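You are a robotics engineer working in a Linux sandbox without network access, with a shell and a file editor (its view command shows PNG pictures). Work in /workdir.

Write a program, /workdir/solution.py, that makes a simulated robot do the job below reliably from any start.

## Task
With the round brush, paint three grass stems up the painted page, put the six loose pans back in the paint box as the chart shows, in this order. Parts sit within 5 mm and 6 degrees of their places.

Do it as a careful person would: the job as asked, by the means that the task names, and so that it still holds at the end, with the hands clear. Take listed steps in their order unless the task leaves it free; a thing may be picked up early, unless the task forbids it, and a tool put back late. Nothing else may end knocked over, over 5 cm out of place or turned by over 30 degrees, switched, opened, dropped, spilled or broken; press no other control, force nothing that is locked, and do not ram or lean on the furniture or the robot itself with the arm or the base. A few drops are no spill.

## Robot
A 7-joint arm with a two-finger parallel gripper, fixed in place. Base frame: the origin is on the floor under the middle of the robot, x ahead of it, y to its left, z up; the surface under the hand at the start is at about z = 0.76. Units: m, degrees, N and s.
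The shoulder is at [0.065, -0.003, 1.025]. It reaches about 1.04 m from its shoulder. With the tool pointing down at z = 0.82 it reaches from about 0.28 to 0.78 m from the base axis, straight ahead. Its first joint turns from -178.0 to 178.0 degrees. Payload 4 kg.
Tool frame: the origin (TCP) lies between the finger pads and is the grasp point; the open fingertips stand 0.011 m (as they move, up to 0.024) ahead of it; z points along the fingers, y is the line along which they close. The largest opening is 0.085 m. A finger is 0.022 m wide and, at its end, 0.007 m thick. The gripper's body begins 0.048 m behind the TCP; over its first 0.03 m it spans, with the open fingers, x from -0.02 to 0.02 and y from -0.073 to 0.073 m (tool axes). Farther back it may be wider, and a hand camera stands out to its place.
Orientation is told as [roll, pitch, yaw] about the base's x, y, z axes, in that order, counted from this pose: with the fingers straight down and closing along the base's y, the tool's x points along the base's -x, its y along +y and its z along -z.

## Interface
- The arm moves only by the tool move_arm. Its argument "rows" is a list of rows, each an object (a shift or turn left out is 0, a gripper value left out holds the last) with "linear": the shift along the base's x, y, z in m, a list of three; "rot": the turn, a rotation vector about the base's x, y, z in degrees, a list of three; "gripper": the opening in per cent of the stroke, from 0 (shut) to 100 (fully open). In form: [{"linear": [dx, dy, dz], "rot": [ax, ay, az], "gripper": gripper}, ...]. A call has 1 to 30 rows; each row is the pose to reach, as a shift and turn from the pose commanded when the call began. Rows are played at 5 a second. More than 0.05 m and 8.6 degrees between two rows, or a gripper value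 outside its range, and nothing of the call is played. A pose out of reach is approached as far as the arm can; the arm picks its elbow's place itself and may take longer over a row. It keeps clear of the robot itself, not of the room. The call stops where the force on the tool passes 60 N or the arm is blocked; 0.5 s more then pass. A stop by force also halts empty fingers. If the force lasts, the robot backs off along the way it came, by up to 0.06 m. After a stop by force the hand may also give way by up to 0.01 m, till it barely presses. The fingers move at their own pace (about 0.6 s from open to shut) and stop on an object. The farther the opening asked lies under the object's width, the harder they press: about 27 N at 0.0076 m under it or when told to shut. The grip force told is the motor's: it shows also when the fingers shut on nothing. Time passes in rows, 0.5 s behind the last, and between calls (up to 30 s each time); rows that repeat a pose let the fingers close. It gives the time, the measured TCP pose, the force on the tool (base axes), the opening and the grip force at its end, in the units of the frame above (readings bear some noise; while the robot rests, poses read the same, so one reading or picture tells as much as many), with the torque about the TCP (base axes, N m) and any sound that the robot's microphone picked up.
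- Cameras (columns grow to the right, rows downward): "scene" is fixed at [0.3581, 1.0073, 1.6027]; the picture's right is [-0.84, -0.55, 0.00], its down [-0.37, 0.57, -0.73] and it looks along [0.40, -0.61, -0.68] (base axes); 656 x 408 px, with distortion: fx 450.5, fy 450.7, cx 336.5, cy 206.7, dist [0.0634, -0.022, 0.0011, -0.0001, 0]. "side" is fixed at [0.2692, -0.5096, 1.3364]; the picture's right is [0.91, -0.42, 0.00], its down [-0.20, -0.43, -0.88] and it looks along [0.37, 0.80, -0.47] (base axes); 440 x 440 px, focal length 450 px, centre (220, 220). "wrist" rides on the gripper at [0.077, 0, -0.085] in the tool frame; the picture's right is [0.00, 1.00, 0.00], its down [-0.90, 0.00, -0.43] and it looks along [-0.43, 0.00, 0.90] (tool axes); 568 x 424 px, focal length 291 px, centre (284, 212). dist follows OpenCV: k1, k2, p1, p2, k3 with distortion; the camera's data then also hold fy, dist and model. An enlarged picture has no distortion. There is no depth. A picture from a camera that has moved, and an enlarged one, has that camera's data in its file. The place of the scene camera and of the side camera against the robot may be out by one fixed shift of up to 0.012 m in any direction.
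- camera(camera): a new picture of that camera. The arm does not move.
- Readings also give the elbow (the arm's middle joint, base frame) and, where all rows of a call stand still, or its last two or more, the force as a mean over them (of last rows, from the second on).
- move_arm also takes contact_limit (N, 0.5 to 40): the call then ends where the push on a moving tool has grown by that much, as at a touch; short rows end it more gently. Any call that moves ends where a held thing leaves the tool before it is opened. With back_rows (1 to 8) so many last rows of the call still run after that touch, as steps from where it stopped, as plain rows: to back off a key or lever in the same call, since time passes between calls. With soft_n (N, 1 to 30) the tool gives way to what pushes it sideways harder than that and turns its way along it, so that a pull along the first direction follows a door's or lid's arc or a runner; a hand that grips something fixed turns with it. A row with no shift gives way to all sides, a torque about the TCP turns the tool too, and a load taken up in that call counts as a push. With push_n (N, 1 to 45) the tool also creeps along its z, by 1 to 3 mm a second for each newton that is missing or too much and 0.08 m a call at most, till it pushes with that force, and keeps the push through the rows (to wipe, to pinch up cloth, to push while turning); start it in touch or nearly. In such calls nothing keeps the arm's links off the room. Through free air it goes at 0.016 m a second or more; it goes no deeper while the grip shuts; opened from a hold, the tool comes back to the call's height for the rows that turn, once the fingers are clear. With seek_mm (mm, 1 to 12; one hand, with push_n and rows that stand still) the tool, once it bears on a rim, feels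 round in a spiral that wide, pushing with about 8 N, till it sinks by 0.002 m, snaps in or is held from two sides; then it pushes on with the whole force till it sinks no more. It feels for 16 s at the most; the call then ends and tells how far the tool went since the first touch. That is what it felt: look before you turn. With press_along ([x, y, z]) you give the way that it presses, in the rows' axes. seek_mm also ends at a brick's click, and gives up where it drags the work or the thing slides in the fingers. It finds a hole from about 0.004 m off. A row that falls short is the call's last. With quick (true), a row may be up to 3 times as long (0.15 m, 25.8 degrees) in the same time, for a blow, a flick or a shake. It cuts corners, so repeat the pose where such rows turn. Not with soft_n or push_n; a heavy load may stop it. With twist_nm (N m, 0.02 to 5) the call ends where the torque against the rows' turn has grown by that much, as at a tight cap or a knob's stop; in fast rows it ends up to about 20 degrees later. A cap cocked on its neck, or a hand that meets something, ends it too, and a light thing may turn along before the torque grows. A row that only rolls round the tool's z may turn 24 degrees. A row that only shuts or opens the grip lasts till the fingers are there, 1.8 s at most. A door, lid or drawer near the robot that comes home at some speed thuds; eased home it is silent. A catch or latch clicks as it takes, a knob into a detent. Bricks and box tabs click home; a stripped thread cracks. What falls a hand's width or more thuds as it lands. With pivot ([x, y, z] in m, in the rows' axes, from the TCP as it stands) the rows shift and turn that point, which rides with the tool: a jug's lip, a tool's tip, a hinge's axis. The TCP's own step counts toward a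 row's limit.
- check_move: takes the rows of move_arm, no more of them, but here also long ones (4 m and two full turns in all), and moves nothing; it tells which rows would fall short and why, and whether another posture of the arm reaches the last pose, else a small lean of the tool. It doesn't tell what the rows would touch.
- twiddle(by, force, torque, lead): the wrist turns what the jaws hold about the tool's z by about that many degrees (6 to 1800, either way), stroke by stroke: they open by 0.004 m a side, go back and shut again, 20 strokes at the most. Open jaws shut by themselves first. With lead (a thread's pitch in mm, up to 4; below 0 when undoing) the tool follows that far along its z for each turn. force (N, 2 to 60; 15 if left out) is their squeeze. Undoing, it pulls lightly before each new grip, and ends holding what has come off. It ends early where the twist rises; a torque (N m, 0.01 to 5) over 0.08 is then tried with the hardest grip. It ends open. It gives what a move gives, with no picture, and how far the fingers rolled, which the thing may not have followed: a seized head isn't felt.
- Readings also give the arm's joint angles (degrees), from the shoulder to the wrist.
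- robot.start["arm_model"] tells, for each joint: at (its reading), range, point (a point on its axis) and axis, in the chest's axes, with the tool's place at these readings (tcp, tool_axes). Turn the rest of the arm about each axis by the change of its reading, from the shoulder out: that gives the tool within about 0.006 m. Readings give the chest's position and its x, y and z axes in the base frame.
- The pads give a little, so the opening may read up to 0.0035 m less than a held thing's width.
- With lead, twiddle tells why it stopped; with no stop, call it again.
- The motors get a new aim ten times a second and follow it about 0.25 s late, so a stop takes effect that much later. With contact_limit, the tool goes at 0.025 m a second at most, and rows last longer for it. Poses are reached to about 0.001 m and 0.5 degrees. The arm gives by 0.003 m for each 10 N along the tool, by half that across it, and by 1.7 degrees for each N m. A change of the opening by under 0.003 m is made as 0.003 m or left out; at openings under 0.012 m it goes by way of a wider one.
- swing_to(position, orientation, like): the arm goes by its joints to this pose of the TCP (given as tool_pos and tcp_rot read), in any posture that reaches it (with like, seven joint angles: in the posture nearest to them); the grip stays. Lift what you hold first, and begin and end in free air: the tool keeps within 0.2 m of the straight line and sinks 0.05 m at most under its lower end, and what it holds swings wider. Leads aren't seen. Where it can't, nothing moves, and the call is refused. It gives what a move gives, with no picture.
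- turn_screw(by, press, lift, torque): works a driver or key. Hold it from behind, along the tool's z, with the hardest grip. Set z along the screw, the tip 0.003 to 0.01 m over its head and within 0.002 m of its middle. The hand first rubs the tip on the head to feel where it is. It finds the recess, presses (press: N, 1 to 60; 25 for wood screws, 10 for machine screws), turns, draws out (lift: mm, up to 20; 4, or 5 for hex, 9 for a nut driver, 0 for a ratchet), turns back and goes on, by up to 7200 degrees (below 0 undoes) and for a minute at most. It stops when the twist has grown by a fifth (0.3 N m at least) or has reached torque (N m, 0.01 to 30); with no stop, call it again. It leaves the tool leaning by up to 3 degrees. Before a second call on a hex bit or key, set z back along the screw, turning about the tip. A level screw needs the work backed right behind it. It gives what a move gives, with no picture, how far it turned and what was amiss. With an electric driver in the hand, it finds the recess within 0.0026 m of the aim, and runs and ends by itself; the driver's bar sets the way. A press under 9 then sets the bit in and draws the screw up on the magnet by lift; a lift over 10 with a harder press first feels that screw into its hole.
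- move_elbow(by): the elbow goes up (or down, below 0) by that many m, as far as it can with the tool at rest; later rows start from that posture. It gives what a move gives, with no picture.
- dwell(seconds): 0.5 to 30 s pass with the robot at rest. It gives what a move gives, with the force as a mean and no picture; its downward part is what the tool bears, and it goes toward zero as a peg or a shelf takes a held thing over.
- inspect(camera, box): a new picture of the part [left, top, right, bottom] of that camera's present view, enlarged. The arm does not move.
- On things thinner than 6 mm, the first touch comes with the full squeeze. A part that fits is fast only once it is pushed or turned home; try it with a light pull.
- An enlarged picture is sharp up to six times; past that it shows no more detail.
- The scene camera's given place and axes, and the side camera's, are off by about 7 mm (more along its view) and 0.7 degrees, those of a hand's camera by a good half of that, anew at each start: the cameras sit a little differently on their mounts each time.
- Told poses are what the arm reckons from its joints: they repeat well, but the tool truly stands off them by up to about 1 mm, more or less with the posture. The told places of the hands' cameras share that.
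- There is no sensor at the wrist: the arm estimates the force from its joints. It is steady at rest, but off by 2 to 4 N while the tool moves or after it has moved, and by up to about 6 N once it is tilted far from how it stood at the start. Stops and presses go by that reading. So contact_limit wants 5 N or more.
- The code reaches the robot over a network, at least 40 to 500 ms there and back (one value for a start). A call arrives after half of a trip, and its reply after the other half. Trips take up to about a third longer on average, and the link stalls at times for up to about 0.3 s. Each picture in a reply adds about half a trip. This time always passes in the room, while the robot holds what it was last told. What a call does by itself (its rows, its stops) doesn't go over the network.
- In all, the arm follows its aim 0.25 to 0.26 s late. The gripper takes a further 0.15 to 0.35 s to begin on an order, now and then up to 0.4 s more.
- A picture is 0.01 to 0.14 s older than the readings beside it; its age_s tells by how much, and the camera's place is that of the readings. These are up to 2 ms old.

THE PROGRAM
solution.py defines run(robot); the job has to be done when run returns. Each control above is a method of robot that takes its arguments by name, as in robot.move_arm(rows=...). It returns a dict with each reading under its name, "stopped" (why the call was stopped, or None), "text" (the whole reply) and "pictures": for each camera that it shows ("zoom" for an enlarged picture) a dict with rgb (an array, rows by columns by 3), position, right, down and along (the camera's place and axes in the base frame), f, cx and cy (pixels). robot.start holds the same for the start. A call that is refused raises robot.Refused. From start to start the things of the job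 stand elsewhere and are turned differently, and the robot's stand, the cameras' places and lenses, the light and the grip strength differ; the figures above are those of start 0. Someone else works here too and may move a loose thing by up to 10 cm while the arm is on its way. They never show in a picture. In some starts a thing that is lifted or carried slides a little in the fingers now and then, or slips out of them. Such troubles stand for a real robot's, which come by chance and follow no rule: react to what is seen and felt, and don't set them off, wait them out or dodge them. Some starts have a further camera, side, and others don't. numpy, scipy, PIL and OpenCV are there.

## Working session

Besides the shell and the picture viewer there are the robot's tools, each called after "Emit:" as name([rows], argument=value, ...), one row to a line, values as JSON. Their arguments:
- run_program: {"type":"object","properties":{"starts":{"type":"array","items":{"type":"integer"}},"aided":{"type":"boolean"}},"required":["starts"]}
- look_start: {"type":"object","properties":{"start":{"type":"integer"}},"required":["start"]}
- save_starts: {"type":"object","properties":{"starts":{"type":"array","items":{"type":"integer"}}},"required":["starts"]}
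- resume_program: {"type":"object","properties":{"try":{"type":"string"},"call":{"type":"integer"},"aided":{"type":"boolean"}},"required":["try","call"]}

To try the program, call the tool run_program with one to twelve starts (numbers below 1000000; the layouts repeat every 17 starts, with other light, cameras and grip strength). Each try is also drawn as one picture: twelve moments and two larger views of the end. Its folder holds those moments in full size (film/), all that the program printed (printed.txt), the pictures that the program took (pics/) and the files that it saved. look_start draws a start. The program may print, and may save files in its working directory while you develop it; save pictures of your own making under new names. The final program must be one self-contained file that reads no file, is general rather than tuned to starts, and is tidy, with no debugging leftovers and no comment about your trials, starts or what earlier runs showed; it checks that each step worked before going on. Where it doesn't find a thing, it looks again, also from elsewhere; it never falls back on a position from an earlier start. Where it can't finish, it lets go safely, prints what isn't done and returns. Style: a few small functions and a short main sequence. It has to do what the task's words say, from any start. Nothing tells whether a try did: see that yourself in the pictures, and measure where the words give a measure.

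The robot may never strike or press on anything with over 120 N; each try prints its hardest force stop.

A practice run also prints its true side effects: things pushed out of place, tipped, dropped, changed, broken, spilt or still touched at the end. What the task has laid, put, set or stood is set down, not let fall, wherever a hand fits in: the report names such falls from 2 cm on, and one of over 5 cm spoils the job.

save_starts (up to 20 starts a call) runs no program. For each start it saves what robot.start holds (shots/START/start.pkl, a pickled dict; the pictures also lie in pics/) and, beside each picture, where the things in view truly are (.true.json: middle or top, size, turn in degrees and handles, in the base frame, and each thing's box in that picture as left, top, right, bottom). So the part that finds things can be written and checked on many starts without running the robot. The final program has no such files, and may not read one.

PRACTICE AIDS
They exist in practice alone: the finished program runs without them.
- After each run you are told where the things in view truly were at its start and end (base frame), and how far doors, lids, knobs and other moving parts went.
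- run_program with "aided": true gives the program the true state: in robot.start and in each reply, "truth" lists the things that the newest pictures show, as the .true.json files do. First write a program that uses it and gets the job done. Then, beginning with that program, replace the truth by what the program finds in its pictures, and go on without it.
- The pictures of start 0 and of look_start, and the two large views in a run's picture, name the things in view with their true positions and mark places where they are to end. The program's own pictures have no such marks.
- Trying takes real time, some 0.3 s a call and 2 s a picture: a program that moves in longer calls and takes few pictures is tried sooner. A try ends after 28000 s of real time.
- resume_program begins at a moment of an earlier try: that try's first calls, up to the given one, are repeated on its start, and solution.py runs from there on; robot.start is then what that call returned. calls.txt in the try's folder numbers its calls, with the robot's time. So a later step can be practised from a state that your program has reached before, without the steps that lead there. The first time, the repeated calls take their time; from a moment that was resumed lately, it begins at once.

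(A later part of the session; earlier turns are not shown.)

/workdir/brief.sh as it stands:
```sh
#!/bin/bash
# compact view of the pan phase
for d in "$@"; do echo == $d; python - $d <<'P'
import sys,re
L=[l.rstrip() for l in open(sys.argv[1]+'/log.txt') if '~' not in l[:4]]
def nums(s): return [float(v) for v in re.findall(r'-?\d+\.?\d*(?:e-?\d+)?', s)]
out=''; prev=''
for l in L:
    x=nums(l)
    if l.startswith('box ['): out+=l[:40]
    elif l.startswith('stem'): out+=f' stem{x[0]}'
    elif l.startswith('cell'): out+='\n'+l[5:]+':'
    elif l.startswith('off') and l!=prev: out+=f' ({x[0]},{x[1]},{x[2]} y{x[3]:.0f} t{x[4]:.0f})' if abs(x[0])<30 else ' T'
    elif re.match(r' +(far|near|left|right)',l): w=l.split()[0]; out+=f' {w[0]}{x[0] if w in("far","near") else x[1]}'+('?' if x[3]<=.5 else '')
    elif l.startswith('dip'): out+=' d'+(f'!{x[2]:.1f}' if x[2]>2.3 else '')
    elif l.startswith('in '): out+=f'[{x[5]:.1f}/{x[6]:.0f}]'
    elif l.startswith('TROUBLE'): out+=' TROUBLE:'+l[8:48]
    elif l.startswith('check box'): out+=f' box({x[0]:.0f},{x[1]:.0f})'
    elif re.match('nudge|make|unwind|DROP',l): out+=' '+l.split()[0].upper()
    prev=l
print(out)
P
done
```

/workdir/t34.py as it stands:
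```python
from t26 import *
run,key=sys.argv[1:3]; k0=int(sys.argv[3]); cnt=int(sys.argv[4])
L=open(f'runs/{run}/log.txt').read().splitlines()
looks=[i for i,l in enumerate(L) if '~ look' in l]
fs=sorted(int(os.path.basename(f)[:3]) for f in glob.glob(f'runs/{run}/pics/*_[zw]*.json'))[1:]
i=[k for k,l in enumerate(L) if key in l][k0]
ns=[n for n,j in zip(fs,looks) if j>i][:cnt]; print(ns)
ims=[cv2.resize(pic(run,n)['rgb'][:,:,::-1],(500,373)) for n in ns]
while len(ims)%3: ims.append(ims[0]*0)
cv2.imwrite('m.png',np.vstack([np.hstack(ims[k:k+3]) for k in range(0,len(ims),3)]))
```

Emit:
run_program(starts=[100,101,102,103,104,105,106,107])

```text
start 100: the program ran to its end; ended at 630 s after 347 calls; force stops 0; side effects: none; picture: runs/032_start100/film.png
truly, at the start (base frame, m): round brush middle [0.532, 0.516, 0.775], turned 88.0 degrees; painted page middle [0.671, 0.516, 0.769], turned to -0.0 degrees (shut 0.0, open 180.0); orange paint pan middle [0.447, 0.14, 0.765], turned -4.0 degrees; scarlet paint pan middle [0.444, 0.323, 0.765], turned -11.0 degrees; olive green paint pan middle [0.47, 0.26, 0.765], turned 23.0 degrees; lemon yellow paint pan middle [0.454, 0.057, 0.765], turned 13.0 degrees; sky blue paint pan middle [0.481, 0.399, 0.765], turned 30.0 degrees; mint green paint pan middle [0.474, 0.205, 0.765], turned 17.0 degrees; white paint pan middle [0.54, 0.172, 0.768], turned -95.0 degrees; forest green paint pan middle [0.544, 0.216, 0.768], turned -95.0 degrees; blue grey paint pan middle [0.567, 0.167, 0.768], turned -95.0 degrees; pine green paint pan middle [0.571, 0.212, 0.768], turned -95.0 degrees; raw umber paint pan middle [0.594, 0.165, 0.768], turned -95.0 degrees; ochre yellow paint pan middle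 [0.548, 0.261, 0.768], turned -95.0 degrees; black paint pan middle [0.598, 0.209, 0.768], turned -95.0 degrees; burnt sienna paint pan middle [0.621, 0.162, 0.768], turned -95.0 degrees
truly, at the end (base frame, m): round brush middle [0.533, 0.515, 0.775], turned 88.0 degrees; painted page middle [0.671, 0.516, 0.769], turned to -0.0 degrees (shut 0.0, open 180.0); orange paint pan middle [0.714, 0.287, 0.768], turned -95.0 degrees; scarlet paint pan middle [0.687, 0.29, 0.768], turned -95.0 degrees; olive green paint pan middle [0.602, 0.255, 0.768], turned -94.0 degrees; lemon yellow paint pan middle [0.575, 0.257, 0.768], turned -94.0 degrees; sky blue paint pan middle [0.679, 0.202, 0.768], turned -95.0 degrees; mint green paint pan middle [0.652, 0.205, 0.768], turned -96.0 degrees; red paint pan middle [0.661, 0.296, 0.768], turned -95.0 degrees; grass green paint pan middle [0.686, 0.245, 0.768], turned -96.0 degrees; lime green paint pan middle [0.659, 0.249, 0.768], turned -96.0 degrees; sap green paint pan middle [0.713, 0.242, 0.768], turned -96.0 degrees; vermilion paint pan middle [0.634, 0.298, 0.768], turned -95.0 degrees; gamboge yellow paint pan middle [0.745, 0.285, 0.768], turned -96.0 degrees; moss green paint pan middle [0.632, 0.253, 0.768], turned -96.0 degrees; deep green paint pan middle [0.74, 0.24, 0.768], turned -95.0 degrees
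truly, parts that move: painted page turns from 0 (shut) to 180 (open) degrees: -0 at the start, -0 to -0 on the way, -0 at the end; sketchbook cover turns from 0 (shut) to 180 (open) degrees: 180 at the start, 180 to 180 on the way, 180 at the end; water mister trigger turns from 0 (shut) to 20 (open) degrees: -0 at the start, -0 to -0 on the way, -0 at the end
Done.

start 101: the program ran to its end; ended at 692 s after 352 calls; force stops 0; side effects: none; picture: runs/032_start101/film.png
truly, at the start (base frame, m): round brush middle [0.633, 0.436, 0.775], turned 89.0 degrees; painted page middle [0.771, 0.438, 0.769], turned to -0.0 degrees (shut 0.0, open 180.0); orange paint pan middle [0.557, 0.05, 0.765], turned 15.0 degrees; scarlet paint pan middle [0.558, 0.293, 0.765], turned 3.0 degrees; olive green paint pan middle [0.575, 0.239, 0.765], turned -1.0 degrees; lemon yellow paint pan middle [0.543, -0.009, 0.765], turned 0.0 degrees; sky blue paint pan middle [0.581, 0.371, 0.765], turned 8.0 degrees; mint green paint pan middle [0.579, 0.155, 0.765], turned -8.0 degrees
truly, at the end (base frame, m): round brush middle [0.633, 0.437, 0.775], turned 90.0 degrees; painted page middle [0.771, 0.438, 0.769], turned to -0.0 degrees (shut 0.0, open 180.0); orange paint pan middle [0.817, 0.24, 0.768], turned -96.0 degrees; scarlet paint pan middle [0.789, 0.243, 0.768], turned -96.0 degrees; olive green paint pan middle [0.702, 0.202, 0.768], turned -95.0 degrees; lemon yellow paint pan middle [0.675, 0.207, 0.768], turned -96.0 degrees; sky blue paint pan middle [0.779, 0.151, 0.768], turned -95.0 degrees; mint green paint pan middle [0.752, 0.155, 0.768], turned -95.0 degrees; red paint pan middle [0.761, 0.246, 0.768], turned -95.0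 degrees; grass green paint pan middle [0.787, 0.198, 0.768], turned -96.0 degrees; lime green paint pan middle [0.76, 0.201, 0.768], turned -95.0 degrees; sap green paint pan middle [0.813, 0.193, 0.768], turned -96.0 degrees; gamboge yellow paint pan middle [0.844, 0.236, 0.768], turned -96.0 degrees; vermilion paint pan middle [0.734, 0.249, 0.768], turned -95.0 degrees; moss green paint pan middle [0.733, 0.204, 0.768], turned -95.0 degrees; deep green paint pan middle [0.84, 0.192, 0.768], turned -96.0 degrees
truly, parts that move: painted page turns from 0 (shut) to 180 (open) degrees: -0 at the start, -0 to -0 on the way, -0 at the end; sketchbook cover turns from 0 (shut) to 180 (open) degrees: 180 at the start, 180 to 180 on the way, 180 at the end; water mister trigger turns from 0 (shut) to 20 (open) degrees: -0 at the start, -0 to -0 on the way, -0 at the end
Done.

start 102: the program ran to its end; ended at 745 s after 370 calls; force stops 0; side effects: none; picture: runs/032_start102/film.png
truly, at the start (base frame, m): round brush middle [0.621, 0.456, 0.775], turned 92.0 degrees; painted page middle [0.759, 0.466, 0.769], turned to -0.0 degrees (shut 0.0, open 180.0); orange paint pan middle [0.573, 0.05, 0.765], turned 12.0 degrees; scarlet paint pan middle [0.548, 0.296, 0.765], turned -12.0 degrees; olive green paint pan middle [0.566, 0.225, 0.765], turned -17.0 degrees; lemon yellow paint pan middle [0.545, -0.017, 0.765], turned 3.0 degrees; sky blue paint pan middle [0.547, 0.358, 0.765], turned -24.0 degrees; mint green paint pan middle [0.581, 0.135, 0.765], turned -4.0 degrees; white paint pan middle [0.64, 0.122, 0.768], turned -95.0 degrees; forest green paint pan middle [0.644, 0.166, 0.768], turned -95.0 degrees; ochre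 yellow paint pan middle [0.648, 0.211, 0.768], turned -95.0 degrees; blue grey paint pan middle [0.667, 0.117, 0.768], turned -95.0 degrees; pine green paint pan middle [0.671, 0.162, 0.768], turned -95.0 degrees; raw umber paint pan middle [0.694, 0.115, 0.768], turned -95.0 degrees; crimson paint pan middle [0.652, 0.255, 0.768], turned -95.0 degrees; black paint pan middle [0.698, 0.159, 0.768], turned -95.0 degrees
truly, at the end (base frame, m): round brush middle [0.621, 0.457, 0.775], turned 93.0 degrees; painted page middle [0.759, 0.466, 0.769], turned to -0.0 degrees (shut 0.0, open 180.0); orange paint pan middle [0.814, 0.238, 0.768], turned -95.0 degrees; scarlet paint pan middle [0.787, 0.244, 0.768], turned -96.0 degrees; olive green paint pan middle [0.702, 0.204, 0.768], turned -93.0 degrees; lemon yellow paint pan middle [0.675, 0.211, 0.768], turned -95.0 degrees; sky blue paint pan middle [0.779, 0.152, 0.768], turned -95.0 degrees; mint green paint pan middle [0.753, 0.158, 0.768], turned -95.0 degrees; red paint pan middle [0.761, 0.247, 0.768], turned -96.0 degrees; grass green paint pan middle [0.784, 0.198, 0.768], turned -93.0 degrees; lime green paint pan middle [0.757, 0.202, 0.768], turned -93.0 degrees; sap green paint pan middle [0.813, 0.194, 0.768], turned -95.0 degrees; gamboge yellow paint pan middle [0.845, 0.237, 0.768], turned -95.0 degrees; vermilion paint pan middle [0.734, 0.25, 0.768], turned -96.0 degrees; moss green paint pan middle [0.731, 0.204, 0.768], turned -93.0 degrees; deep green paint pan middle [0.84, 0.192, 0.768], turned -95.0 degrees
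truly, parts that move: painted page turns from 0 (shut) to 180 (open) degrees: -0 at the start, -0 to -0 on the way, -0 at the end; sketchbook cover turns from 0 (shut) to 180 (open) degrees: 180 at the start, 180 to 180 on the way, 180 at the end; water mister trigger turns from 0 (shut) to 20 (open) degrees: -0 at the start, -0 to -0 on the way, -0 at the end
Done.

start 103: the program ran to its end; ended at 4247 s after 2790 calls; force stops 0; side effects: none; picture: runs/032_start103/film.png
truly, at the start (base frame, m): round brush middle [0.586, 0.405, 0.775], turned 88.0 degrees; painted page middle [0.724, 0.405, 0.769], turned to -0.0 degrees (shut 0.0, open 180.0); orange paint pan middle [0.513, 0.004, 0.765], turned 15.0 degrees; scarlet paint pan middle [0.508, 0.23, 0.765], turned -4.0 degrees; olive green paint pan middle [0.501, 0.179, 0.765], turned -7.0 degrees; lemon yellow paint pan middle [0.519, -0.045, 0.765], turned -1.0 degrees; sky blue paint pan middle [0.522, 0.322, 0.765], turned 10.0 degrees; mint green paint pan middle [0.514, 0.081, 0.765], turned -14.0 degrees
truly, at the end (base frame, m): round brush middle [0.589, 0.406, 0.775], turned 87.0 degrees; painted page middle [0.724, 0.405, 0.769], turned to -0.0 degrees (shut 0.0, open 180.0); orange paint pan middle [0.773, 0.19, 0.768], turned -96.0 degrees; scarlet paint pan middle [0.746, 0.188, 0.768], turned -95.0 degrees; olive green paint pan middle [0.661, 0.161, 0.768], turned -95.0 degrees; lemon yellow paint pan middle [0.633, 0.161, 0.768], turned -97.0 degrees; sky blue paint pan middle [0.734, 0.102, 0.768], turned -95.0 degrees; mint green paint pan middle [0.467, 0.104, 0.765], turned -22.0 degrees; red paint pan middle [0.717, 0.202, 0.768], turned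 -95.0 degrees; lime green paint pan middle [0.715, 0.158, 0.768], turned -95.0 degrees; grass green paint pan middle [0.743, 0.145, 0.768], turned -95.0 degrees; vermilion paint pan middle [0.69, 0.204, 0.768], turned -96.0 degrees; sap green paint pan middle [0.77, 0.143, 0.768], turned -96.0 degrees; gamboge yellow paint pan middle [0.801, 0.185, 0.768], turned -95.0 degrees; moss green paint pan middle [0.688, 0.158, 0.768], turned -95.0 degrees; deep green paint pan middle [0.798, 0.141, 0.768], turned -95.0 degrees
truly, parts that move: painted page turns from 0 (shut) to 180 (open) degrees: -0 at the start, -0 to -0 on the way, -0 at the end; sketchbook cover turns from 0 (shut) to 180 (open) degrees: 180 at the start, 180 to 180 on the way, 180 at the end; water mister trigger turns from 0 (shut) to 20 (open) degrees: -0 at the start, -0 to -0 on the way, -0 at the end
Not done: the pan of row 2, column 1 is not in; the pan of row 4, column 3 is not in; the pan of row 6, column 2 is not in; the pan of row 7, column 2 is not in

start 104: the program ran to its end; ended at 755 s after 371 calls; force stops 0; side effects: none; picture: runs/032_start104/film.png
truly, at the start (base frame, m): round brush middle [0.521, 0.507, 0.775], turned 85.0 degrees; painted page middle [0.659, 0.5, 0.769], turned to -0.0 degrees (shut 0.0, open 180.0); orange paint pan middle [0.481, 0.132, 0.765], turned 3.0 degrees; scarlet paint pan middle [0.46, 0.327, 0.765], turned 22.0 degrees; olive green paint pan middle [0.459, 0.258, 0.765], turned 15.0 degrees; lemon yellow paint pan middle [0.474, 0.053, 0.765], turned -2.0 degrees; sky blue paint pan middle [0.457, 0.414, 0.765], turned -23.0 degrees; mint green paint pan middle [0.452, 0.193, 0.765], turned -18.0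 degrees; forest green paint pan middle [0.544, 0.216, 0.768], turned -95.0 degrees; white paint pan middle [0.54, 0.172, 0.768], turned -95.0 degrees; ochre yellow paint pan middle [0.548, 0.261, 0.768], turned -95.0 degrees; pine green paint pan middle [0.571, 0.212, 0.768], turned -95.0 degrees; blue grey paint pan middle [0.567, 0.167, 0.768], turned -95.0 degrees; crimson paint pan middle [0.552, 0.305, 0.768], turned -95.0 degrees; black paint pan middle [0.598, 0.209, 0.768], turned -95.0 degrees; raw umber paint pan middle [0.594, 0.165, 0.768], turned -95.0 degrees
truly, at the end (base frame, m): round brush middle [0.521, 0.506, 0.775], turned 84.0 degrees; painted page middle [0.659, 0.5, 0.769], turned to -0.0 degrees (shut 0.0, open 180.0); orange paint pan middle [0.715, 0.292, 0.768], turned -95.0 degrees; scarlet paint pan middle [0.687, 0.293, 0.768], turned -95.0 degrees; olive green paint pan middle [0.603, 0.258, 0.768], turned -94.0 degrees; lemon yellow paint pan middle [0.576, 0.259, 0.768], turned -94.0 degrees; sky blue paint pan middle [0.681, 0.206, 0.768], turned -95.0 degrees; mint green paint pan middle [0.654, 0.209, 0.768], turned -94.0 degrees; red paint pan middle [0.66, 0.303, 0.768], turned -93.0 degrees; grass green paint pan middle [0.685, 0.249, 0.768], turned -95.0 degrees; lime green paint pan middle [0.657, 0.257, 0.768], turned -95.0 degrees; sap green paint pan middle [0.713, 0.248, 0.768], turned -94.0 degrees; vermilion paint pan middle [0.633, 0.304, 0.768], turned -93.0 degrees; gamboge yellow paint pan middle [0.746, 0.295, 0.768], turned -93.0 degrees; moss green paint pan middle [0.63, 0.259, 0.768], turned -94.0 degrees; deep green paint pan middle [0.743, 0.249, 0.768], turned -90.0 degrees
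truly, parts that move: painted page turns from 0 (shut) to 180 (open) degrees: -0 at the start, -0 to -0 on the way, -0 at the end; sketchbook cover turns from 0 (shut) to 180 (open) degrees: 180 at the start, 180 to 180 on the way, 180 at the end; water mister trigger turns from 0 (shut) to 20 (open) degrees: -0 at the start, -0 to -0 on the way, -0 at the end
Done.

start 105: the program ran to its end; ended at 582 s after 340 calls; force stops 0; side effects: none; picture: runs/032_start105/film.png
truly, at the start (base frame, m): round brush middle [0.584, 0.388, 0.775], turned 90.0 degrees; painted page middle [0.722, 0.394, 0.769], turned to -0.0 degrees (shut 0.0, open 180.0); orange paint pan middle [0.513, 0.025, 0.765], turned -24.0 degrees; scarlet paint pan middle [0.53, 0.227, 0.765], turned -8.0 degrees; olive green paint pan middle [0.506, 0.168, 0.765], turned -1.0 degrees; lemon yellow paint pan middle [0.511, -0.037, 0.765], turned 24.0 degrees; sky blue paint pan middle [0.518, 0.315, 0.765], turned -2.0 degrees; mint green paint pan middle [0.509, 0.116, 0.765], turned -5.0 degrees; white paint pan middle [0.59, 0.072, 0.768], turned -95.0 degrees; forest green paint pan middle [0.594, 0.116, 0.768], turned -95.0 degrees; blue grey paint pan middle [0.617, 0.067, 0.768], turned -95.0 degrees; pine green paint pan middle [0.621, 0.112, 0.768], turned -95.0 degrees; ochre yellow paint pan middle [0.598, 0.161, 0.768], turned -95.0 degrees; raw umber paint pan middle [0.644, 0.065, 0.768], turned -95.0 degrees; black paint pan middle [0.648, 0.11, 0.768], turned -95.0 degrees; burnt sienna paint pan middle [0.671, 0.062, 0.768], turned -95.0 degrees
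truly, at the end (base frame, m): round brush middle [0.583, 0.389, 0.775], turned 90.0 degrees; painted page middle [0.722, 0.394, 0.769], turned to -0.0 degrees (shut 0.0, open 180.0); orange paint pan middle [0.765, 0.189, 0.768], turned -95.0 degrees; scarlet paint pan middle [0.738, 0.193, 0.768], turned -95.0 degrees; olive green paint pan middle [0.654, 0.155, 0.768], turned -96.0 degrees; lemon yellow paint pan middle [0.626, 0.159, 0.768], turned -95.0 degrees; sky blue paint pan middle [0.729, 0.103, 0.768], turned -96.0 degrees; mint green paint pan middle [0.701, 0.105, 0.768], turned -96.0 degrees; red paint pan middle [0.712, 0.198, 0.768], turned -95.0 degrees; grass green paint pan middle [0.734, 0.149, 0.768], turned -96.0 degrees; lime green paint pan middle [0.707, 0.152, 0.768], turned -96.0 degrees; sap green paint pan middle [0.763, 0.145, 0.768], turned -95.0 degrees; vermilion paint pan middle [0.684, 0.2, 0.768], turned -95.0 degrees; gamboge yellow paint pan middle [0.795, 0.187, 0.768], turned -95.0 degrees; moss green paint pan middle [0.681, 0.154, 0.768], turned -96.0 degrees; deep green paint pan middle [0.79, 0.143, 0.768], turned -95.0 degrees
truly, parts that move: painted page turns from 0 (shut) to 180 (open) degrees: -0 at the start, -0 to -0 on the way, -0 at the end; sketchbook cover turns from 0 (shut) to 180 (open) degrees: 180 at the start, 180 to 180 on the way, 180 at the end; water mister trigger turns from 0 (shut) to 20 (open) degrees: -0 at the start, -0 to -0 on the way, -0 at the end
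Done.

start 106: the program ran to its end; ended at 764 s after 434 calls; force stops 0; side effects: none; picture: runs/032_start106/film.png
truly, at the start (base frame, m): round brush middle [0.577, 0.461, 0.775], turned 88.0 degrees; painted page middle [0.715, 0.461, 0.769], turned to -0.0 degrees (shut 0.0, open 180.0); orange paint pan middle [0.525, 0.076, 0.765], turned 6.0 degrees; scarlet paint pan middle [0.506, 0.315, 0.765], turned -20.0 degrees; olive green paint pan middle [0.501, 0.21, 0.765], turned 34.0 degrees; lemon yellow paint pan middle [0.523, 0.006, 0.765], turned 24.0 degrees; sky blue paint pan middle [0.51, 0.382, 0.765], turned -12.0 degrees; mint green paint pan middle [0.502, 0.13, 0.765], turned 6.0 degrees; postcard block middle [0.615, -0.095, 0.764], turned -94.0 degrees; paint rag middle [0.62, -0.315, 0.761], its own corners [[0.516, -0.225, 0.761], [0.531, -0.419, 0.761], [0.726, -0.407, 0.762], [0.711, -0.209, 0.761]], 100% lying open
truly, at the end (base frame, m): round brush middle [0.578, 0.463, 0.775], turned 88.0 degrees; painted page middle [0.715, 0.461, 0.769], turned to -0.0 degrees (shut 0.0, open 180.0); orange paint pan middle [0.765, 0.24, 0.768], turned -96.0 degrees; scarlet paint pan middle [0.738, 0.242, 0.768], turned -96.0 degrees; olive green paint pan middle [0.654, 0.206, 0.768], turned -93.0 degrees; lemon yellow paint pan middle [0.626, 0.209, 0.768], turned -95.0 degrees; sky blue paint pan middle [0.729, 0.152, 0.768], turned -96.0 degrees; mint green paint pan middle [0.703, 0.158, 0.768], turned -95.0 degrees; red paint pan middle [0.71, 0.249, 0.768], turned -93.0 degrees; grass green paint pan middle [0.736, 0.198, 0.768], turned -94.0 degrees; lime green paint pan middle [0.708, 0.204,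 0.768], turned -93.0 degrees; sap green paint pan middle [0.763, 0.196, 0.768], turned -94.0 degrees; vermilion paint pan middle [0.684, 0.252, 0.768], turned -93.0 degrees; gamboge yellow paint pan middle [0.796, 0.239, 0.768], turned -95.0 degrees; moss green paint pan middle [0.681, 0.205, 0.768], turned -93.0 degrees; deep green paint pan middle [0.792, 0.195, 0.768], turned -95.0 degrees
truly, parts that move: painted page turns from 0 (shut) to 180 (open) degrees: -0 at the start, -0 to -0 on the way, -0 at the end; sketchbook cover turns from 0 (shut) to 180 (open) degrees: 180 at the start, 180 to 180 on the way, 180 at the end; water mister trigger turns from 0 (shut) to 20 (open) degrees: -0 at the start, -0 to -0 on the way, -0 at the end
Done.

start 107: the program ran to its end; ended at 708 s after 402 calls; force stops 0; side effects: none; picture: runs/032_start107/film.png
truly, at the start (base frame, m): round brush middle [0.635, 0.494, 0.775], turned 90.0 degrees; painted page middle [0.773, 0.499, 0.769], turned to -0.0 degrees (shut 0.0, open 180.0); orange paint pan middle [0.555, 0.132, 0.765], turned 16.0 degrees; scarlet paint pan middle [0.553, 0.364, 0.765], turned -22.0 degrees; olive green paint pan middle [0.562, 0.249, 0.765], turned -22.0 degrees; lemon yellow paint pan middle [0.57, 0.066, 0.765], turned -9.0 degrees; sky blue paint pan middle [0.578, 0.437, 0.765], turned 1.0 degrees; mint green paint pan middle [0.582, 0.198, 0.765], turned -1.0 degrees; ochre yellow paint pan middle [0.648, 0.261, 0.768], turned -95.0 degrees; forest green paint pan middle [0.644, 0.216, 0.768], turned -95.0 degrees; crimson paint pan middle [0.652, 0.305, 0.768], turned -95.0 degrees; white paint pan middle [0.64, 0.172, 0.768], turned -95.0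 degrees; pine green paint pan middle [0.671, 0.212, 0.768], turned -95.0 degrees; rose madder paint pan middle [0.679, 0.304, 0.768], turned -95.0 degrees; blue grey paint pan middle [0.667, 0.167, 0.768], turned -95.0 degrees; black paint pan middle [0.698, 0.209, 0.768], turned -95.0 degrees
truly, at the end (base frame, m): round brush middle [0.636, 0.497, 0.775], turned 90.0 degrees; painted page middle [0.773, 0.499, 0.769], turned to -0.0 degrees (shut 0.0, open 180.0); orange paint pan middle [0.815, 0.289, 0.768], turned -96.0 degrees; scarlet paint pan middle [0.788, 0.291, 0.768], turned -95.0 degrees; olive green paint pan middle [0.701, 0.255, 0.768], turned -95.0 degrees; lemon yellow paint pan middle [0.675, 0.258, 0.768], turned -95.0 degrees; sky blue paint pan middle [0.779, 0.202, 0.768], turned -96.0 degrees; mint green paint pan middle [0.752, 0.206, 0.768], turned -95.0 degrees; red paint pan middle [0.761, 0.298, 0.768], turned -95.0 degrees; grass green paint pan middle [0.783, 0.245, 0.768], turned -96.0 degrees; lime green paint pan middle [0.756, 0.249, 0.768], turned -96.0 degrees; sap green paint pan middle [0.814, 0.245, 0.768], turned -95.0 degrees; vermilion paint pan middle [0.734, 0.3, 0.768], turned -95.0 degrees; gamboge yellow paint pan middle [0.845, 0.288, 0.768], turned -95.0 degrees; moss green paint pan middle [0.729, 0.254, 0.768], turned -96.0 degrees; deep green paint pan middle [0.842, 0.243, 0.768], turned -95.0 degrees
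truly, parts that move: painted page turns from 0 (shut) to 180 (open) degrees: -0 at the start, -0 to -0 on the way, -0 at the end; sketchbook cover turns from 0 (shut) to 180 (open) degrees: 180 at the start, 180 to 180 on the way, 180 at the end; water mister trigger turns from 0 (shut) to 20 (open) degrees: -0 at the start, -0 to -0 on the way, -0 at the end
Done.
```

```bash
cd /workdir; ./brief.sh runs/032_*
```

```text
== runs/032_start100
box [0.6423 0.2275 0.773 ] -5.593 green  stem1.0 stem1.0 stem1.0
5 1: T f-0.6 l-1.1 r0.1 d[2.4/0] d[0.1/0] (0.4,-0.2,-0.1 y-1 t2)
6 1: T f-0.7 n-0.4 l0.7 r-0.1 d[0.0/1] (1.7,-0.1,-0.1 y-0 t1)
2 2: T f0.6 l-1.0 r-0.9 d[0.2/0] (0.9,-0.4,0.3 y-0 t0)
3 2: T f-0.2 n0.4 l1.4 r0.3 d[0.1/0] (1.8,1.1,-0.1 y0 t0)
1 0: T f-0.2 r-0.4 d[0.1/0] (-0.6,0.9,-0.2 y-0 t1)
2 0: T f-1.5 n-0.0 r0.3 d[1.6/1] (2.4,-2.1,-0.3 y-2 t1) NUDGE (-0.3,-2.7,-0.3 y-0 t1)
5 1: (3.0,-1.7,0.3 y-2 t2) NUDGE (-0.3,-0.9,0.0 y1 t3)
6 1: (0.1,-1.1,-0.5 y1 t1)
2 2: (3.4,-2.4,0.2 y-1 t1) NUDGE (0.2,-1.2,0.4 y0 t1)
3 2: (0.3,-0.5,0.1 y-0 t0)
1 0: (3.6,-1.3,0.2 y-1 t1) NUDGE (-0.6,-2.2,-0.0 y1 t1)
2 0: (-0.4,-1.7,-0.3 y0 t1)
== runs/032_start101
box [0.7422 0.1788 0.773 ] -5.646 green  stem1.0 stem1.0 stem1.0
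5 1: T f-0.5 l-1.2 r-0.2 d[2.2/0] d[0.7/0] (0.8,-0.7,-0.0 y-1 t3)
6 1: T f-0.1 n-0.0 l0.6 r-0.2 d[-0.5/1] (2.4,-0.3,0.0 y-0 t1)
2 2: T f0.4 l-2.2 r-0.9 TROUBLE:the pans beside a cell leave too little  box(1,-0) MAKE T f0.2 l0.9 r-0.7 d[-0.5/0] (1.6,-0.4,0.5 y-0 t1)
3 2: T f0.4 n0.6 l0.9 r-0.1 d[0.0/1] (2.5,0.8,-0.1 y-0 t1)
1 0: T f-0.2 r-0.5 d[1.8/0] (0.4,0.7,0.1 y-2 t1)
2 0: T f-0.7 n-0.1 r1.7 d[0.6/0] (1.3,1.4,-0.3 y-1 t1)
5 1: (4.0,-0.4,0.1 y-0 t3) NUDGE (-0.1,-2.1,0.3 y-0 t3)
6 1: (-0.1,-0.1,0.1 y-0 t1)
2 2: (3.9,0.3,0.3 y0 t1) NUDGE (-0.3,-0.4,0.4 y-0 t1)
3 2: (0.1,0.9,-0.3 y-0 t1)
1 0: (2.4,1.3,0.0 y0 t1)
2 0: (1.2,1.4,-0.1 y-1 t1)
== runs/032_start102
box [0.7412 0.1778 0.773 ] -5.008 green  stem1.0 stem1.0 stem1.0
5 1: T f-0.4 l-0.8 r0.5 TROUBLE:the pans beside a cell leave too little  box(1,0) MAKE T f-0.6 l-0.9 r-2.7 d[-0.1/0] (0.3,-1.8,-0.6 y0 t2)
6 1: T f-0.6 n-0.1 l1.4 r-1.8 d[0.5/0] (2.2,0.3,-0.3 y-1 t1)
2 2: T f-0.2 l-1.6 r-0.9 TROUBLE:stopped in row 1: the held thing left th box(1,0) (-3.2,-1.4,0.1 y-3 t1) NUDGE (-0.2,-0.1,0.0 y-0 t1)
3 2: T T f-1.2 n0.0 l0.9 r-0.3 d[-0.6/0] (1.3,1.1,-0.3 y1 t1)
1 0: T f0.5 r-1.3 d[2.4/0] d[1.0/0] (2.1,0.1,-0.1 y-1 t1)
2 0: T f1.2 n0.5 r0.6 d[-0.1/0] (2.3,0.4,-0.3 y-1 t1)
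5 1: (3.4,-1.7,-0.3 y-0 t2) NUDGE (-0.3,-1.4,-0.5 y2 t2)
6 1: (-0.8,2.5,-0.4 y-0 t1)
2 2: (3.1,-0.1,-0.0 y0 t1) NUDGE (-0.1,-1.3,-0.0 y1 t1)
3 2: (0.1,1.7,-0.4 y1 t1)
1 0: (3.7,-0.1,-0.2 y0 t1) NUDGE (-0.3,-1.7,0.0 y0 t1)
2 0: (-0.4,1.2,-0.6 y-1 t1)
== runs/032_start103
box [0.6921 0.1277 0.773 ] -7.254 green  stem0.0 TROUBLE:the tip of the brush is not where it sho stem1.0 stem0.992 stem0.977
5 1: T f-2.1 l-1.8 r-1.3 d!4.3 d!4.3 d!3.7 d!4.1 d!4.5 d[3.3/0] TROUBLE:a pan does not go into its cell box(1,0) MAKE T f0.9 l1.9 r-0.5 d[2.8/0] d[2.7/0] d[3.7/0] d[0.3/0] (2.1,0.7,0.6 y-0 t2)
6 1: T TROUBLE:a pan could not be picked up box(1,1) T T f1.7 n-0.6 l1.3 r-1.6 d[0.9/0] (0.5,-0.1,0.8 y-0 t1)
2 2: T f0.8 l0.4 r1.2 d!4.5 d!4.9 d!4.6 d!4.0 d!4.1 d[2.7/0] TROUBLE:a pan does not go into its cell box(2,0) MAKE T f2.8 l2.9 r0.3 d[-0.1/1] (4.0,1.5,0.7 y-0 t1) NUDGE (-0.4,3.0,0.5 y-2 t1) NUDGE (-0.8,3.7,0.5 y-2 t1) NUDGE (-1.1,3.8,0.7 y-2 t0) NUDGE (-0.1,3.2,0.4 y-2 t1) NUDGE (-1.0,3.2,0.5 y-2 t1) NUDGE (-1.2,3.0,0.3 y-2 t0) NUDGE (-0.5,3.1,0.9 y-2 t0) NUDGE (-0.5,3.0,0.6 y-2 t1) NUDGE (-0.8,3.4,0.6 y-2 t1) NUDGE
3 2: T n4.8 l8.0? r-0.8 d!4.5 d!4.1 d!4.0 d!4.3 d!4.0 d!4.3 TROUBLE:a pan does not go into its cell box(2,2) MAKE T n5.1 l8.9? r-0.4 d!4.1 d!4.2 d!4.2 d!4.0 d!3.6 d!4.5 TROUBLE:a pan does not go into its cell box(2,3) MAKE T n5.4 l9.7? r-0.0 d!4.5 d!3.2 d!3.9 d!3.8 d!4.0 d!4.0 TROUBLE:a pan does not go into its cell box(2,3) MAKE T n5.3 l8.8? r-0.1 d!4.5 d!4.0 d!4.1 d!4.2 d!4.2 d!4.1 TROUBLE:a pan does not go into its cell box(2,3) MAKE T n5.8 l-1.6? r0.2 d!3.3 d!3.9 d!3.3 d!4.0 d!3.7 d!3.9 TROUBLE:a pan does not go into its cell box(3,3) MAKE T n2.9 l9.2? r-0.8 d!4.2 d!4.0 d!3.8 d!4.3 d!4.1 d!3.3 TROUBLE:a pan does not go into its cell box(-0,2) MAKE T n3.2 l7.6 r-0.6 d!4.2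 d!3.9 d!3.1 d!3.5 d!3.8 d!3.9 TROUBLE:a pan does not go into its cell box(-0,2) MAKE T n3.4 l7.6 r-0.7 d!4.4 d!4.2 d!4.3 d!4.5 d!3.8 d!4.2 TROUBLE:a pan does not go into its cell box(-0,3) MAKE T n3.6 l7.6 r-0.7 d!4.5 d!3.7 d!4.2 d!3.9 d!3.9 d!3.9 TROUBLE:a pan does not go into its cell box(-0,3) MAKE T n3.7 l7.7 r-0.5 d!3.2 d!4.1 d!4.3 d!4.7 d!4.4 d!3.9 TROUBLE:a pan does not go into its cell box(1,2) MAKE T n4.1 l7.8 r-0.5 d!4.3 d!4.1 d!4.0 d!3.9 d!4.2 d!4.0 TROUBLE:a pan does not go into its cell box(2,2) MAKE T n4.3 l8.3 r-0.1 d!3.8 d!4.3 d!4.4 d!3.9 d!4.0 d!4.1 TROUBLE:a pan does not go into its cell box(2,2) MAKE
1 0: T f-2.6 r4.2 TROUBLE:the pans beside a cell leave too little  box(1,3) MAKE T f-2.9 r0.6 d[-0.3/0] (-3.2,0.4,0.0 y-0 t1) NUDGE (-1.0,3.8,-0.1 y-2 t1) NUDGE (-0.7,3.0,-0.0 y-3 t1) NUDGE (-0.9,2.9,-0.0 y-2 t1) NUDGE (-1.0,3.2,-0.1 y-3 t1) NUDGE (-1.1,3.5,-0.0 y-4 t1) NUDGE (-0.6,2.8,-0.3 y-2 t1) NUDGE (-0.6,3.6,-0.2 y-2 t1) NUDGE (-0.4,3.0,-0.0 y-2 t1) NUDGE (-0.5,3.7,0.0 y-2 t1) NUDGE
2 0: T n-2.5 r-0.4 d[2.5/0] d[-0.3/0] (-0.3,0.3,-0.5 y-0 t0)
5 1: (1.9,2.1,0.1 y1 t2) NUDGE (-1.4,2.9,0.4 y-3 t2) NUDGE (-0.0,3.5,0.1 y0 t2) NUDGE (-1.1,3.8,0.2 y0 t2) NUDGE (-0.0,3.9,0.1 y-1 t2) NUDGE (-0.3,4.9,0.2 y-2 t2) NUDGE (0.5,3.5,0.1 y1 t2) NUDGE (-1.1,3.1,-0.1 y-0 t2) NUDGE (-0.7,3.5,0.0 y-1 t2) NUDGE (0.2,3.3,0.1 y0 t2) NUDGE (-1.3,3.8,0.4 y-2 t3) NUDGE (-0.8,3.3,0.2 y-0 t2) NUDGE
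6 1: (-1.3,-6.3,0.1 y0 t1) NUDGE (-0.2,3.2,0.0 y-2 t1) NUDGE (-0.0,3.5,-0.1 y1 t1) NUDGE (-0.5,3.1,0.2 y-2 t1) NUDGE (0.2,3.8,-0.1 y-2 t1) NUDGE (-1.1,3.7,-0.1 y-2 t1) NUDGE (-0.7,3.8,-0.0 y-1 t1) NUDGE (-0.5,3.0,0.1 y-1 t1) NUDGE (-0.6,2.8,0.3 y-3 t1) NUDGE (-0.0,3.3,0.0 y-2 t1) NUDGE (-0.8,3.3,0.0 y-3 t1) NUDGE (0.1,3.8,-0.1 y-2 t1) NUDGE
2 2: (-1.2,2.3,0.4 y-3 t1)
3 2: T f-1.9 n3.8 l8.2 r0.5 d!3.5 d!4.1 d!3.8 d!3.3 d!3.6 d!5.3 TROUBLE:a pan does not go into its cell box(1,-0) MAKE T f-0.1 n4.2 l8.0 r0.2 d!3.5 d!3.4 d!4.3 d!4.1 d!4.0 d!4.2 TROUBLE:a pan does not go into its cell box(2,-1) MAKE T f-0.7 n4.8 l8.1 r0.2 d!4.5 d!4.3 d!4.0 d!4.0 d!4.0 d!3.9 TROUBLE:a pan does not go into its cell box(2,-1) MAKE T f-0.1 n4.8 l7.9 r0.1 d!4.1 d!4.2 d!4.2 d!3.6 d!4.1 d!4.2 TROUBLE:a pan does not go into its cell box(2,-0) MAKE T f0.0 n4.9 l8.0 r0.1 d!2.9 d!3.5 d!3.5 d!3.8 d!3.7 d!4.1 TROUBLE:a pan does not go into its cell box(2,-1) MAKE T f0.9 n5.3 l7.9 r0.1 d!4.0 d!4.0 d!4.2 d!4.1 d!3.8 d!4.0 TROUBLE:a pan does not go into its cell box(2,-1) MAKE T f-0.0 n5.5 l8.2 r0.4 d!3.7 d!3.7 d!3.9 d!3.6 d!4.3 d!4.2 TROUBLE:a pan does not go into its cell box(3,0) MAKE T f-0.7 n5.6 l8.2 r0.4 d!3.8 d!4.5 d!4.0 d!4.0 d!4.0 d!4.0 TROUBLE:a pan does not go into its cell box(3,-0) MAKE T f-0.6 n5.9 l8.2 r0.2 d!4.1 d!4.1 d!4.2 d!4.0 d!4.3 d!3.7 TROUBLE:a pan does not go into its cell box(3,0) MAKE T f-0.7 n5.9 l8.2 r0.2 d!3.8 d!3.5 d!3.7 d!4.1 d!4.0 d!4.8 TROUBLE:a pan does not go into its cell box(3,-1) MAKE T f-0.8 n6.2 l8.3 r0.4 d!3.9 d!4.1 d!3.9 d!3.9 d!4.4 d!4.4 TROUBLE:a pan does not go into its cell box(3,-1) MAKE T f-0.5 n6.5 l8.0 r0.2 d!3.9 d!4.0 d!3.8 d!4.2 d!3.8 d!3.5 TROUBLE:a pan does not go into its cell box(4,-1) MAKE
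1 0: (-1.8,4.8,-0.0 y-0 t1) NUDGE (-1.1,3.5,0.1 y-0 t1) NUDGE (-1.7,3.3,0.2 y-2 t1) NUDGE (-0.4,4.4,0.2 y-1 t1) NUDGE (-0.3,5.2,-0.1 y-2 t1) NUDGE (0.1,4.0,0.1 y-0 t1) NUDGE (0.2,3.9,0.2 y0 t1) NUDGE (0.1,3.7,0.1 y-1 t1) NUDGE (-0.3,3.6,0.4 y0 t1) NUDGE (-0.3,4.7,0.3 y-1 t1) NUDGE (0.0,3.8,-0.1 y0 t1) NUDGE (0.1,4.7,0.1 y-0 t1) NUDGE
2 0: (-0.4,-0.9,-0.1 y-0 t0)
== runs/032_start104
box [0.6413 0.2289 0.773 ] -5.537 green  stem1.0 stem1.0 stem1.0
5 1: T f-0.1 l-0.7 r0.2 d[-0.3/1] (1.1,-1.0,0.2 y0 t3)
6 1: T f-0.0 n0.0 l1.4 r0.6 d[-0.7/0] (1.5,1.3,-0.2 y0 t1)
2 2: T f0.6 l-0.5 r-0.3 d[-0.2/0] (1.9,-1.9,0.4 y-0 t1)
3 2: T f0.9 n0.6 l1.5 r0.6 d[1.7/0] (3.3,1.8,-0.1 y0 t1) NUDGE (-0.1,1.8,0.1 y-0 t0)
1 0: T T f0.2 r-0.7 d[-1.0/0] (0.6,-0.8,0.2 y0 t1)
2 0: T f-0.2 n1.8 r-1.9 d[0.3/0] (3.1,-1.2,0.0 y0 t1) NUDGE (-0.6,0.2,-0.0 y2 t1)
5 1: (1.2,0.6,0.1 y2 t3)
6 1: (1.3,2.9,0.0 y2 t1) NUDGE (-0.3,-0.5,0.1 y-0 t1)
2 2: (3.7,-0.4,0.5 y-0 t1) NUDGE (-0.0,1.4,0.3 y-0 t1)
3 2: (-0.1,4.2,-0.0 y-0 t0) NUDGE (-0.1,0.6,0.0 y0 t1)
1 0: (3.9,3.4,0.2 y1 t1) NUDGE (-0.1,2.7,0.1 y1 t1)
2 0: (-0.8,3.7,-0.0 y2 t1) NUDGE (-0.4,1.8,-0.4 y0 t1)
== runs/032_start105
box [0.6898 0.1288 0.773 ] -5.695 green  stem1.0 stem1.0 stem1.0
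5 1: T f-0.0 l-0.8 r0.1 d!3.8 d[0.1/0] (1.5,-0.9,0.1 y-0 t3)
6 1: T f0.7 n-0.1 l1.2 r0.2 d[-0.2/1] (0.7,1.0,-0.1 y-0 t2)
2 2: T f0.2 l-0.2 r0.2 d[0.4/0] (1.3,0.5,0.6 y-1 t1)
3 2: T f0.4 n0.7 l1.7 r0.6 d[0.6/0] (3.0,1.8,-0.2 y-0 t1) NUDGE (-0.3,0.4,0.1 y-1 t1)
1 0: T f-0.2 r0.1 d[1.2/0] (0.0,1.0,0.1 y-1 t1)
2 0: T f-0.7 n0.0 r0.9 d[2.4/1] d[0.4/0] (1.8,0.8,0.0 y0 t1)
5 1: (2.1,-0.5,0.4 y-0 t2)
6 1: (1.0,1.2,-0.1 y-0 t1)
2 2: (4.5,1.0,0.5 y-0 t1) NUDGE (-0.8,1.0,0.3 y-1 t1)
3 2: (-0.7,-0.1,-0.1 y-0 t1)
1 0: (3.3,0.7,0.2 y0 t1) NUDGE (0.0,0.6,0.1 y0 t1)
2 0: (-0.0,1.6,-0.2 y0 t1)
== runs/032_start106
box [0.6921 0.179  0.773 ] -5.23 green [ stem1.0 stem1.0 stem1.0
5 1: T f-0.3 l-0.9 r-0.0 d[-0.1/0] (1.2,-0.7,-0.4 y-0 t2)
6 1: T f0.1 n-0.5 l1.2 r0.5 TROUBLE:stopped in row 1: the held thing left th box(1,-0) (2.1,3.5,4.6 y-0 t24) UNWIND T f0.5 n-0.1 l2.5 r0.6 d[2.6/0] d[-0.1/0] (2.1,2.2,-0.4 y0 t1) NUDGE (-0.1,-0.8,-0.4 y-0 t1)
2 2: T f0.1 l-0.8 r-0.7 d[0.4/0] (1.0,-0.2,0.1 y0 t1)
3 2: T f-0.2 n0.0 l1.3 r0.4 d[0.5/0] (3.0,1.9,-0.5 y1 t1) NUDGE (-0.1,0.1,-0.4 y0 t0)
1 0: T f-0.0 r-0.3 TROUBLE:stopped in row 2: the held thing left th box(1,1) (-2.1,2.3,-0.2 y1 t2) NUDGE (-0.4,-0.7,-0.1 y2 t1)
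2 0: T TROUBLE:stopped in row 5: the held thing left th box(2,3) T T f-2.0 n1.3 r0.5 d[-1.4/0] (3.0,1.5,-0.6 y-1 t1) NUDGE (0.1,-0.6,-0.6 y-1 t1)
5 1: (1.7,1.2,-0.6 y1 t3)
6 1: (0.3,1.4,-0.5 y0 t1)
2 2: (4.8,2.2,-0.2 y1 t1) NUDGE (-0.1,-0.2,-0.1 y-0 t1)
3 2: (0.0,2.6,-0.5 y-0 t1)
1 0: (4.6,0.1,0.1 y0 t1) NUDGE (-0.4,-0.2,-0.4 y-0 t1)
2 0: (-0.4,0.3,-0.4 y-0 t0)
== runs/032_start107
box [0.7408 0.2278 0.773 ] -5.745 green  stem1.0 stem1.0 stem1.0
5 1: T f0.1 l-0.9 r-0.1 d[0.1/0] (1.4,-0.7,0.3 y-0 t2)
6 1: T f0.4 n0.4 l0.8 r-0.0 d[0.4/0] (2.9,0.5,0.2 y-0 t1) NUDGE (-0.2,-0.3,0.2 y-0 t1)
2 2: T f1.0 l-1.3 r-0.4 d[-1.3/0] (2.8,-0.8,0.5 y-0 t1) NUDGE (-0.6,0.1,0.6 y0 t1)
3 2: T T f-1.3 n0.9 l1.6 r1.0 d[2.3/0] d[3.1/1] d[-0.2/0] (3.2,0.8,0.0 y-0 t1) NUDGE (-0.4,0.8,0.1 y-0 t1)
1 0: T f0.5 r0.2 d[1.3/0] (2.1,-0.0,0.4 y1 t1)
2 0: T f1.6 n0.8 r-0.0 d[-0.5/0] (2.5,1.4,-0.2 y1 t1) NUDGE (0.6,-0.4,0.0 y0 t1)
5 1: (3.6,0.9,0.5 y-1 t3) NUDGE (-0.7,0.7,0.4 y-0 t2)
6 1: (-0.4,1.2,-0.0 y0 t1)
2 2: (4.8,2.0,0.5 y0 t1) NUDGE (0.5,0.6,0.2 y-0 t1)
3 2: (0.0,1.5,0.2 y-0 t1)
1 0: (3.7,1.6,0.0 y0 t1) NUDGE (-0.3,0.4,0.1 y-0 t1)
2 0: (-0.2,-0.0,-0.2 y0 t1)
```

```bash
cd /workdir && grep -h '^mount' runs/032_*/log.txt runs/028*/log.txt; grep -v '~' runs/032_start103/log.txt | head -42 | cut -c1-200; python t34.py 032_start103 'paint box' 0 6
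```

```text
mount [ 0.05 -4.92  3.7  -0.24 -0.1   0.3   3.72  1.35  0.41] 75 [0.1492 0.8841 0.    ]
mount [ 0.7   4.35  1.67 -0.27 -0.09  0.22 -7.78 -0.69  0.35] 75 [0.2578 0.8663 0.    ]
mount [ 0.6   5.09 17.45 -0.04  0.1   0.25 -8.7  -1.73  0.99] 68 [0.1075 0.9313 0.    ]
mount [-2.06 -1.16  7.7   0.04 -0.09  1.66 -0.29 -0.73 -1.25] 74 [0.4069 0.8665 0.    ]
mount [ 0.31  0.52  2.02  0.09  0.1   0.08 -1.41 -1.4   0.46] 74 [0.1562 0.8517 0.    ]
mount [-2.6  -0.19 -4.14  0.26 -0.13  0.23  1.29  0.13  0.31] 76 [0.1566 0.9048 0.    ]
mount [ 2.32 -3.2   0.42  0.07 -0.24  0.14  2.38 -1.67  0.77] 75 [0.2006 0.9245 0.    ]
mount [-3.87  2.74  1.41  0.3  -0.    0.16 -2.3   3.94  0.26] 75 [0.1164 0.8962 0.    ]
mount [ 0.53  4.49 -1.93  0.08  0.56 -0.33 -4.86 -5.96  0.93] 75 [0.3945 0.9561 0.    ]
mount [-0.8   0.8  -8.14 -0.14 -0.28  0.06 -6.23  3.14  0.68] 76 [0.1286 0.9261 0.    ]
mount [ 2.79 -1.69  5.57  0.12 -0.04  0.05  1.81 -2.87  0.5 ] 75 [0.1364 0.8836 0.    ]
mount [ 0.76  1.39 -4.25  0.59 -0.21  0.12  2.33  1.28  0.72] 75 [0.1258 0.8872 0.    ]
paint box 0 [0.6925 0.1284 0.773 ] -6.0 0.746
mount [-2.06 -1.16  7.7   0.04 -0.09  1.66 -0.29 -0.73 -1.25] 74 [0.4069 0.8665 0.    ]
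floor [0.05 0.06 0.08 0.08 0.09 0.1  0.32 0.35 0.38] [(3, 2), (2, 2), (2, 0), (5, 1), (6, 1), (1, 0), (7, 3), (2, 3), (6, 3)]
box [0.6921 0.1277 0.773 ] -7.254 green [0.7354 0.1449 0.773 ]
painted page 0 [0.7296 0.4059 0.769 ] -4.0 0.728
water jar 0 [ 0.891 -0.031  0.806] 0.0 0.857
jar [ 0.903 -0.037  0.806] 0.895
chart 0.961
page [0.7216 0.4054 0.769 ] -3.5 0.785
brush [0.5862 0.4072 0.775 ] 84.0 0.784
   [(array([0.5861, 0.4059, 0.775 ]), np.float64(86.0), np.float32(0.87500197)), (array([0.5855, 0.3982, 0.775 ]), np.float64(-94.0), np.float32(0.8387543))]
brush again [0.5889 0.4057 0.775 ] 86.5 0.879
swivel -3.25 0.229 0.97
swivel -13.25 0.022 0.779
touch 0.001
touch -0.003
stem 0.0
swivel 25.0 0.0 0.0
TROUBLE the tip of the brush is not where it should be
brush [0.5883 0.4076 0.775 ] 84.0 0.868
   [(array([0.5889, 0.4069, 0.775 ]), np.float64(85.0), np.float32(0.875977)), (array([0.588 , 0.3943, 0.775 ]), np.float64(-94.5), np.float32(0.83199584))]
brush again [0.5909 0.4053 0.775 ] 85.5 0.861
swivel -4.0 0.031 0.858
swivel -6.75 0.078 0.943
touch -0.002
touch -0.002
stem 1.0
swivel -1.5 0.087 0.944
swivel -4.0 0.069 0.959
touch -0.002
touch -0.002
stem 0.992
swivel -0.5 0.009 0.972
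swivel -3.25 0.029 0.959
touch -0.001
touch -0.002
stem 0.977
swivel 0.25 0.36 0.968
swivel -1.5 0.022 0.971
[[164.  45.  26. 124.   8.  66.]
 [137.  72.   4. 151.  20.  92.]
 [ 31. 124. 169.  43. 174. 102.]
[7, 10, 12, 15, 17, 20]
```

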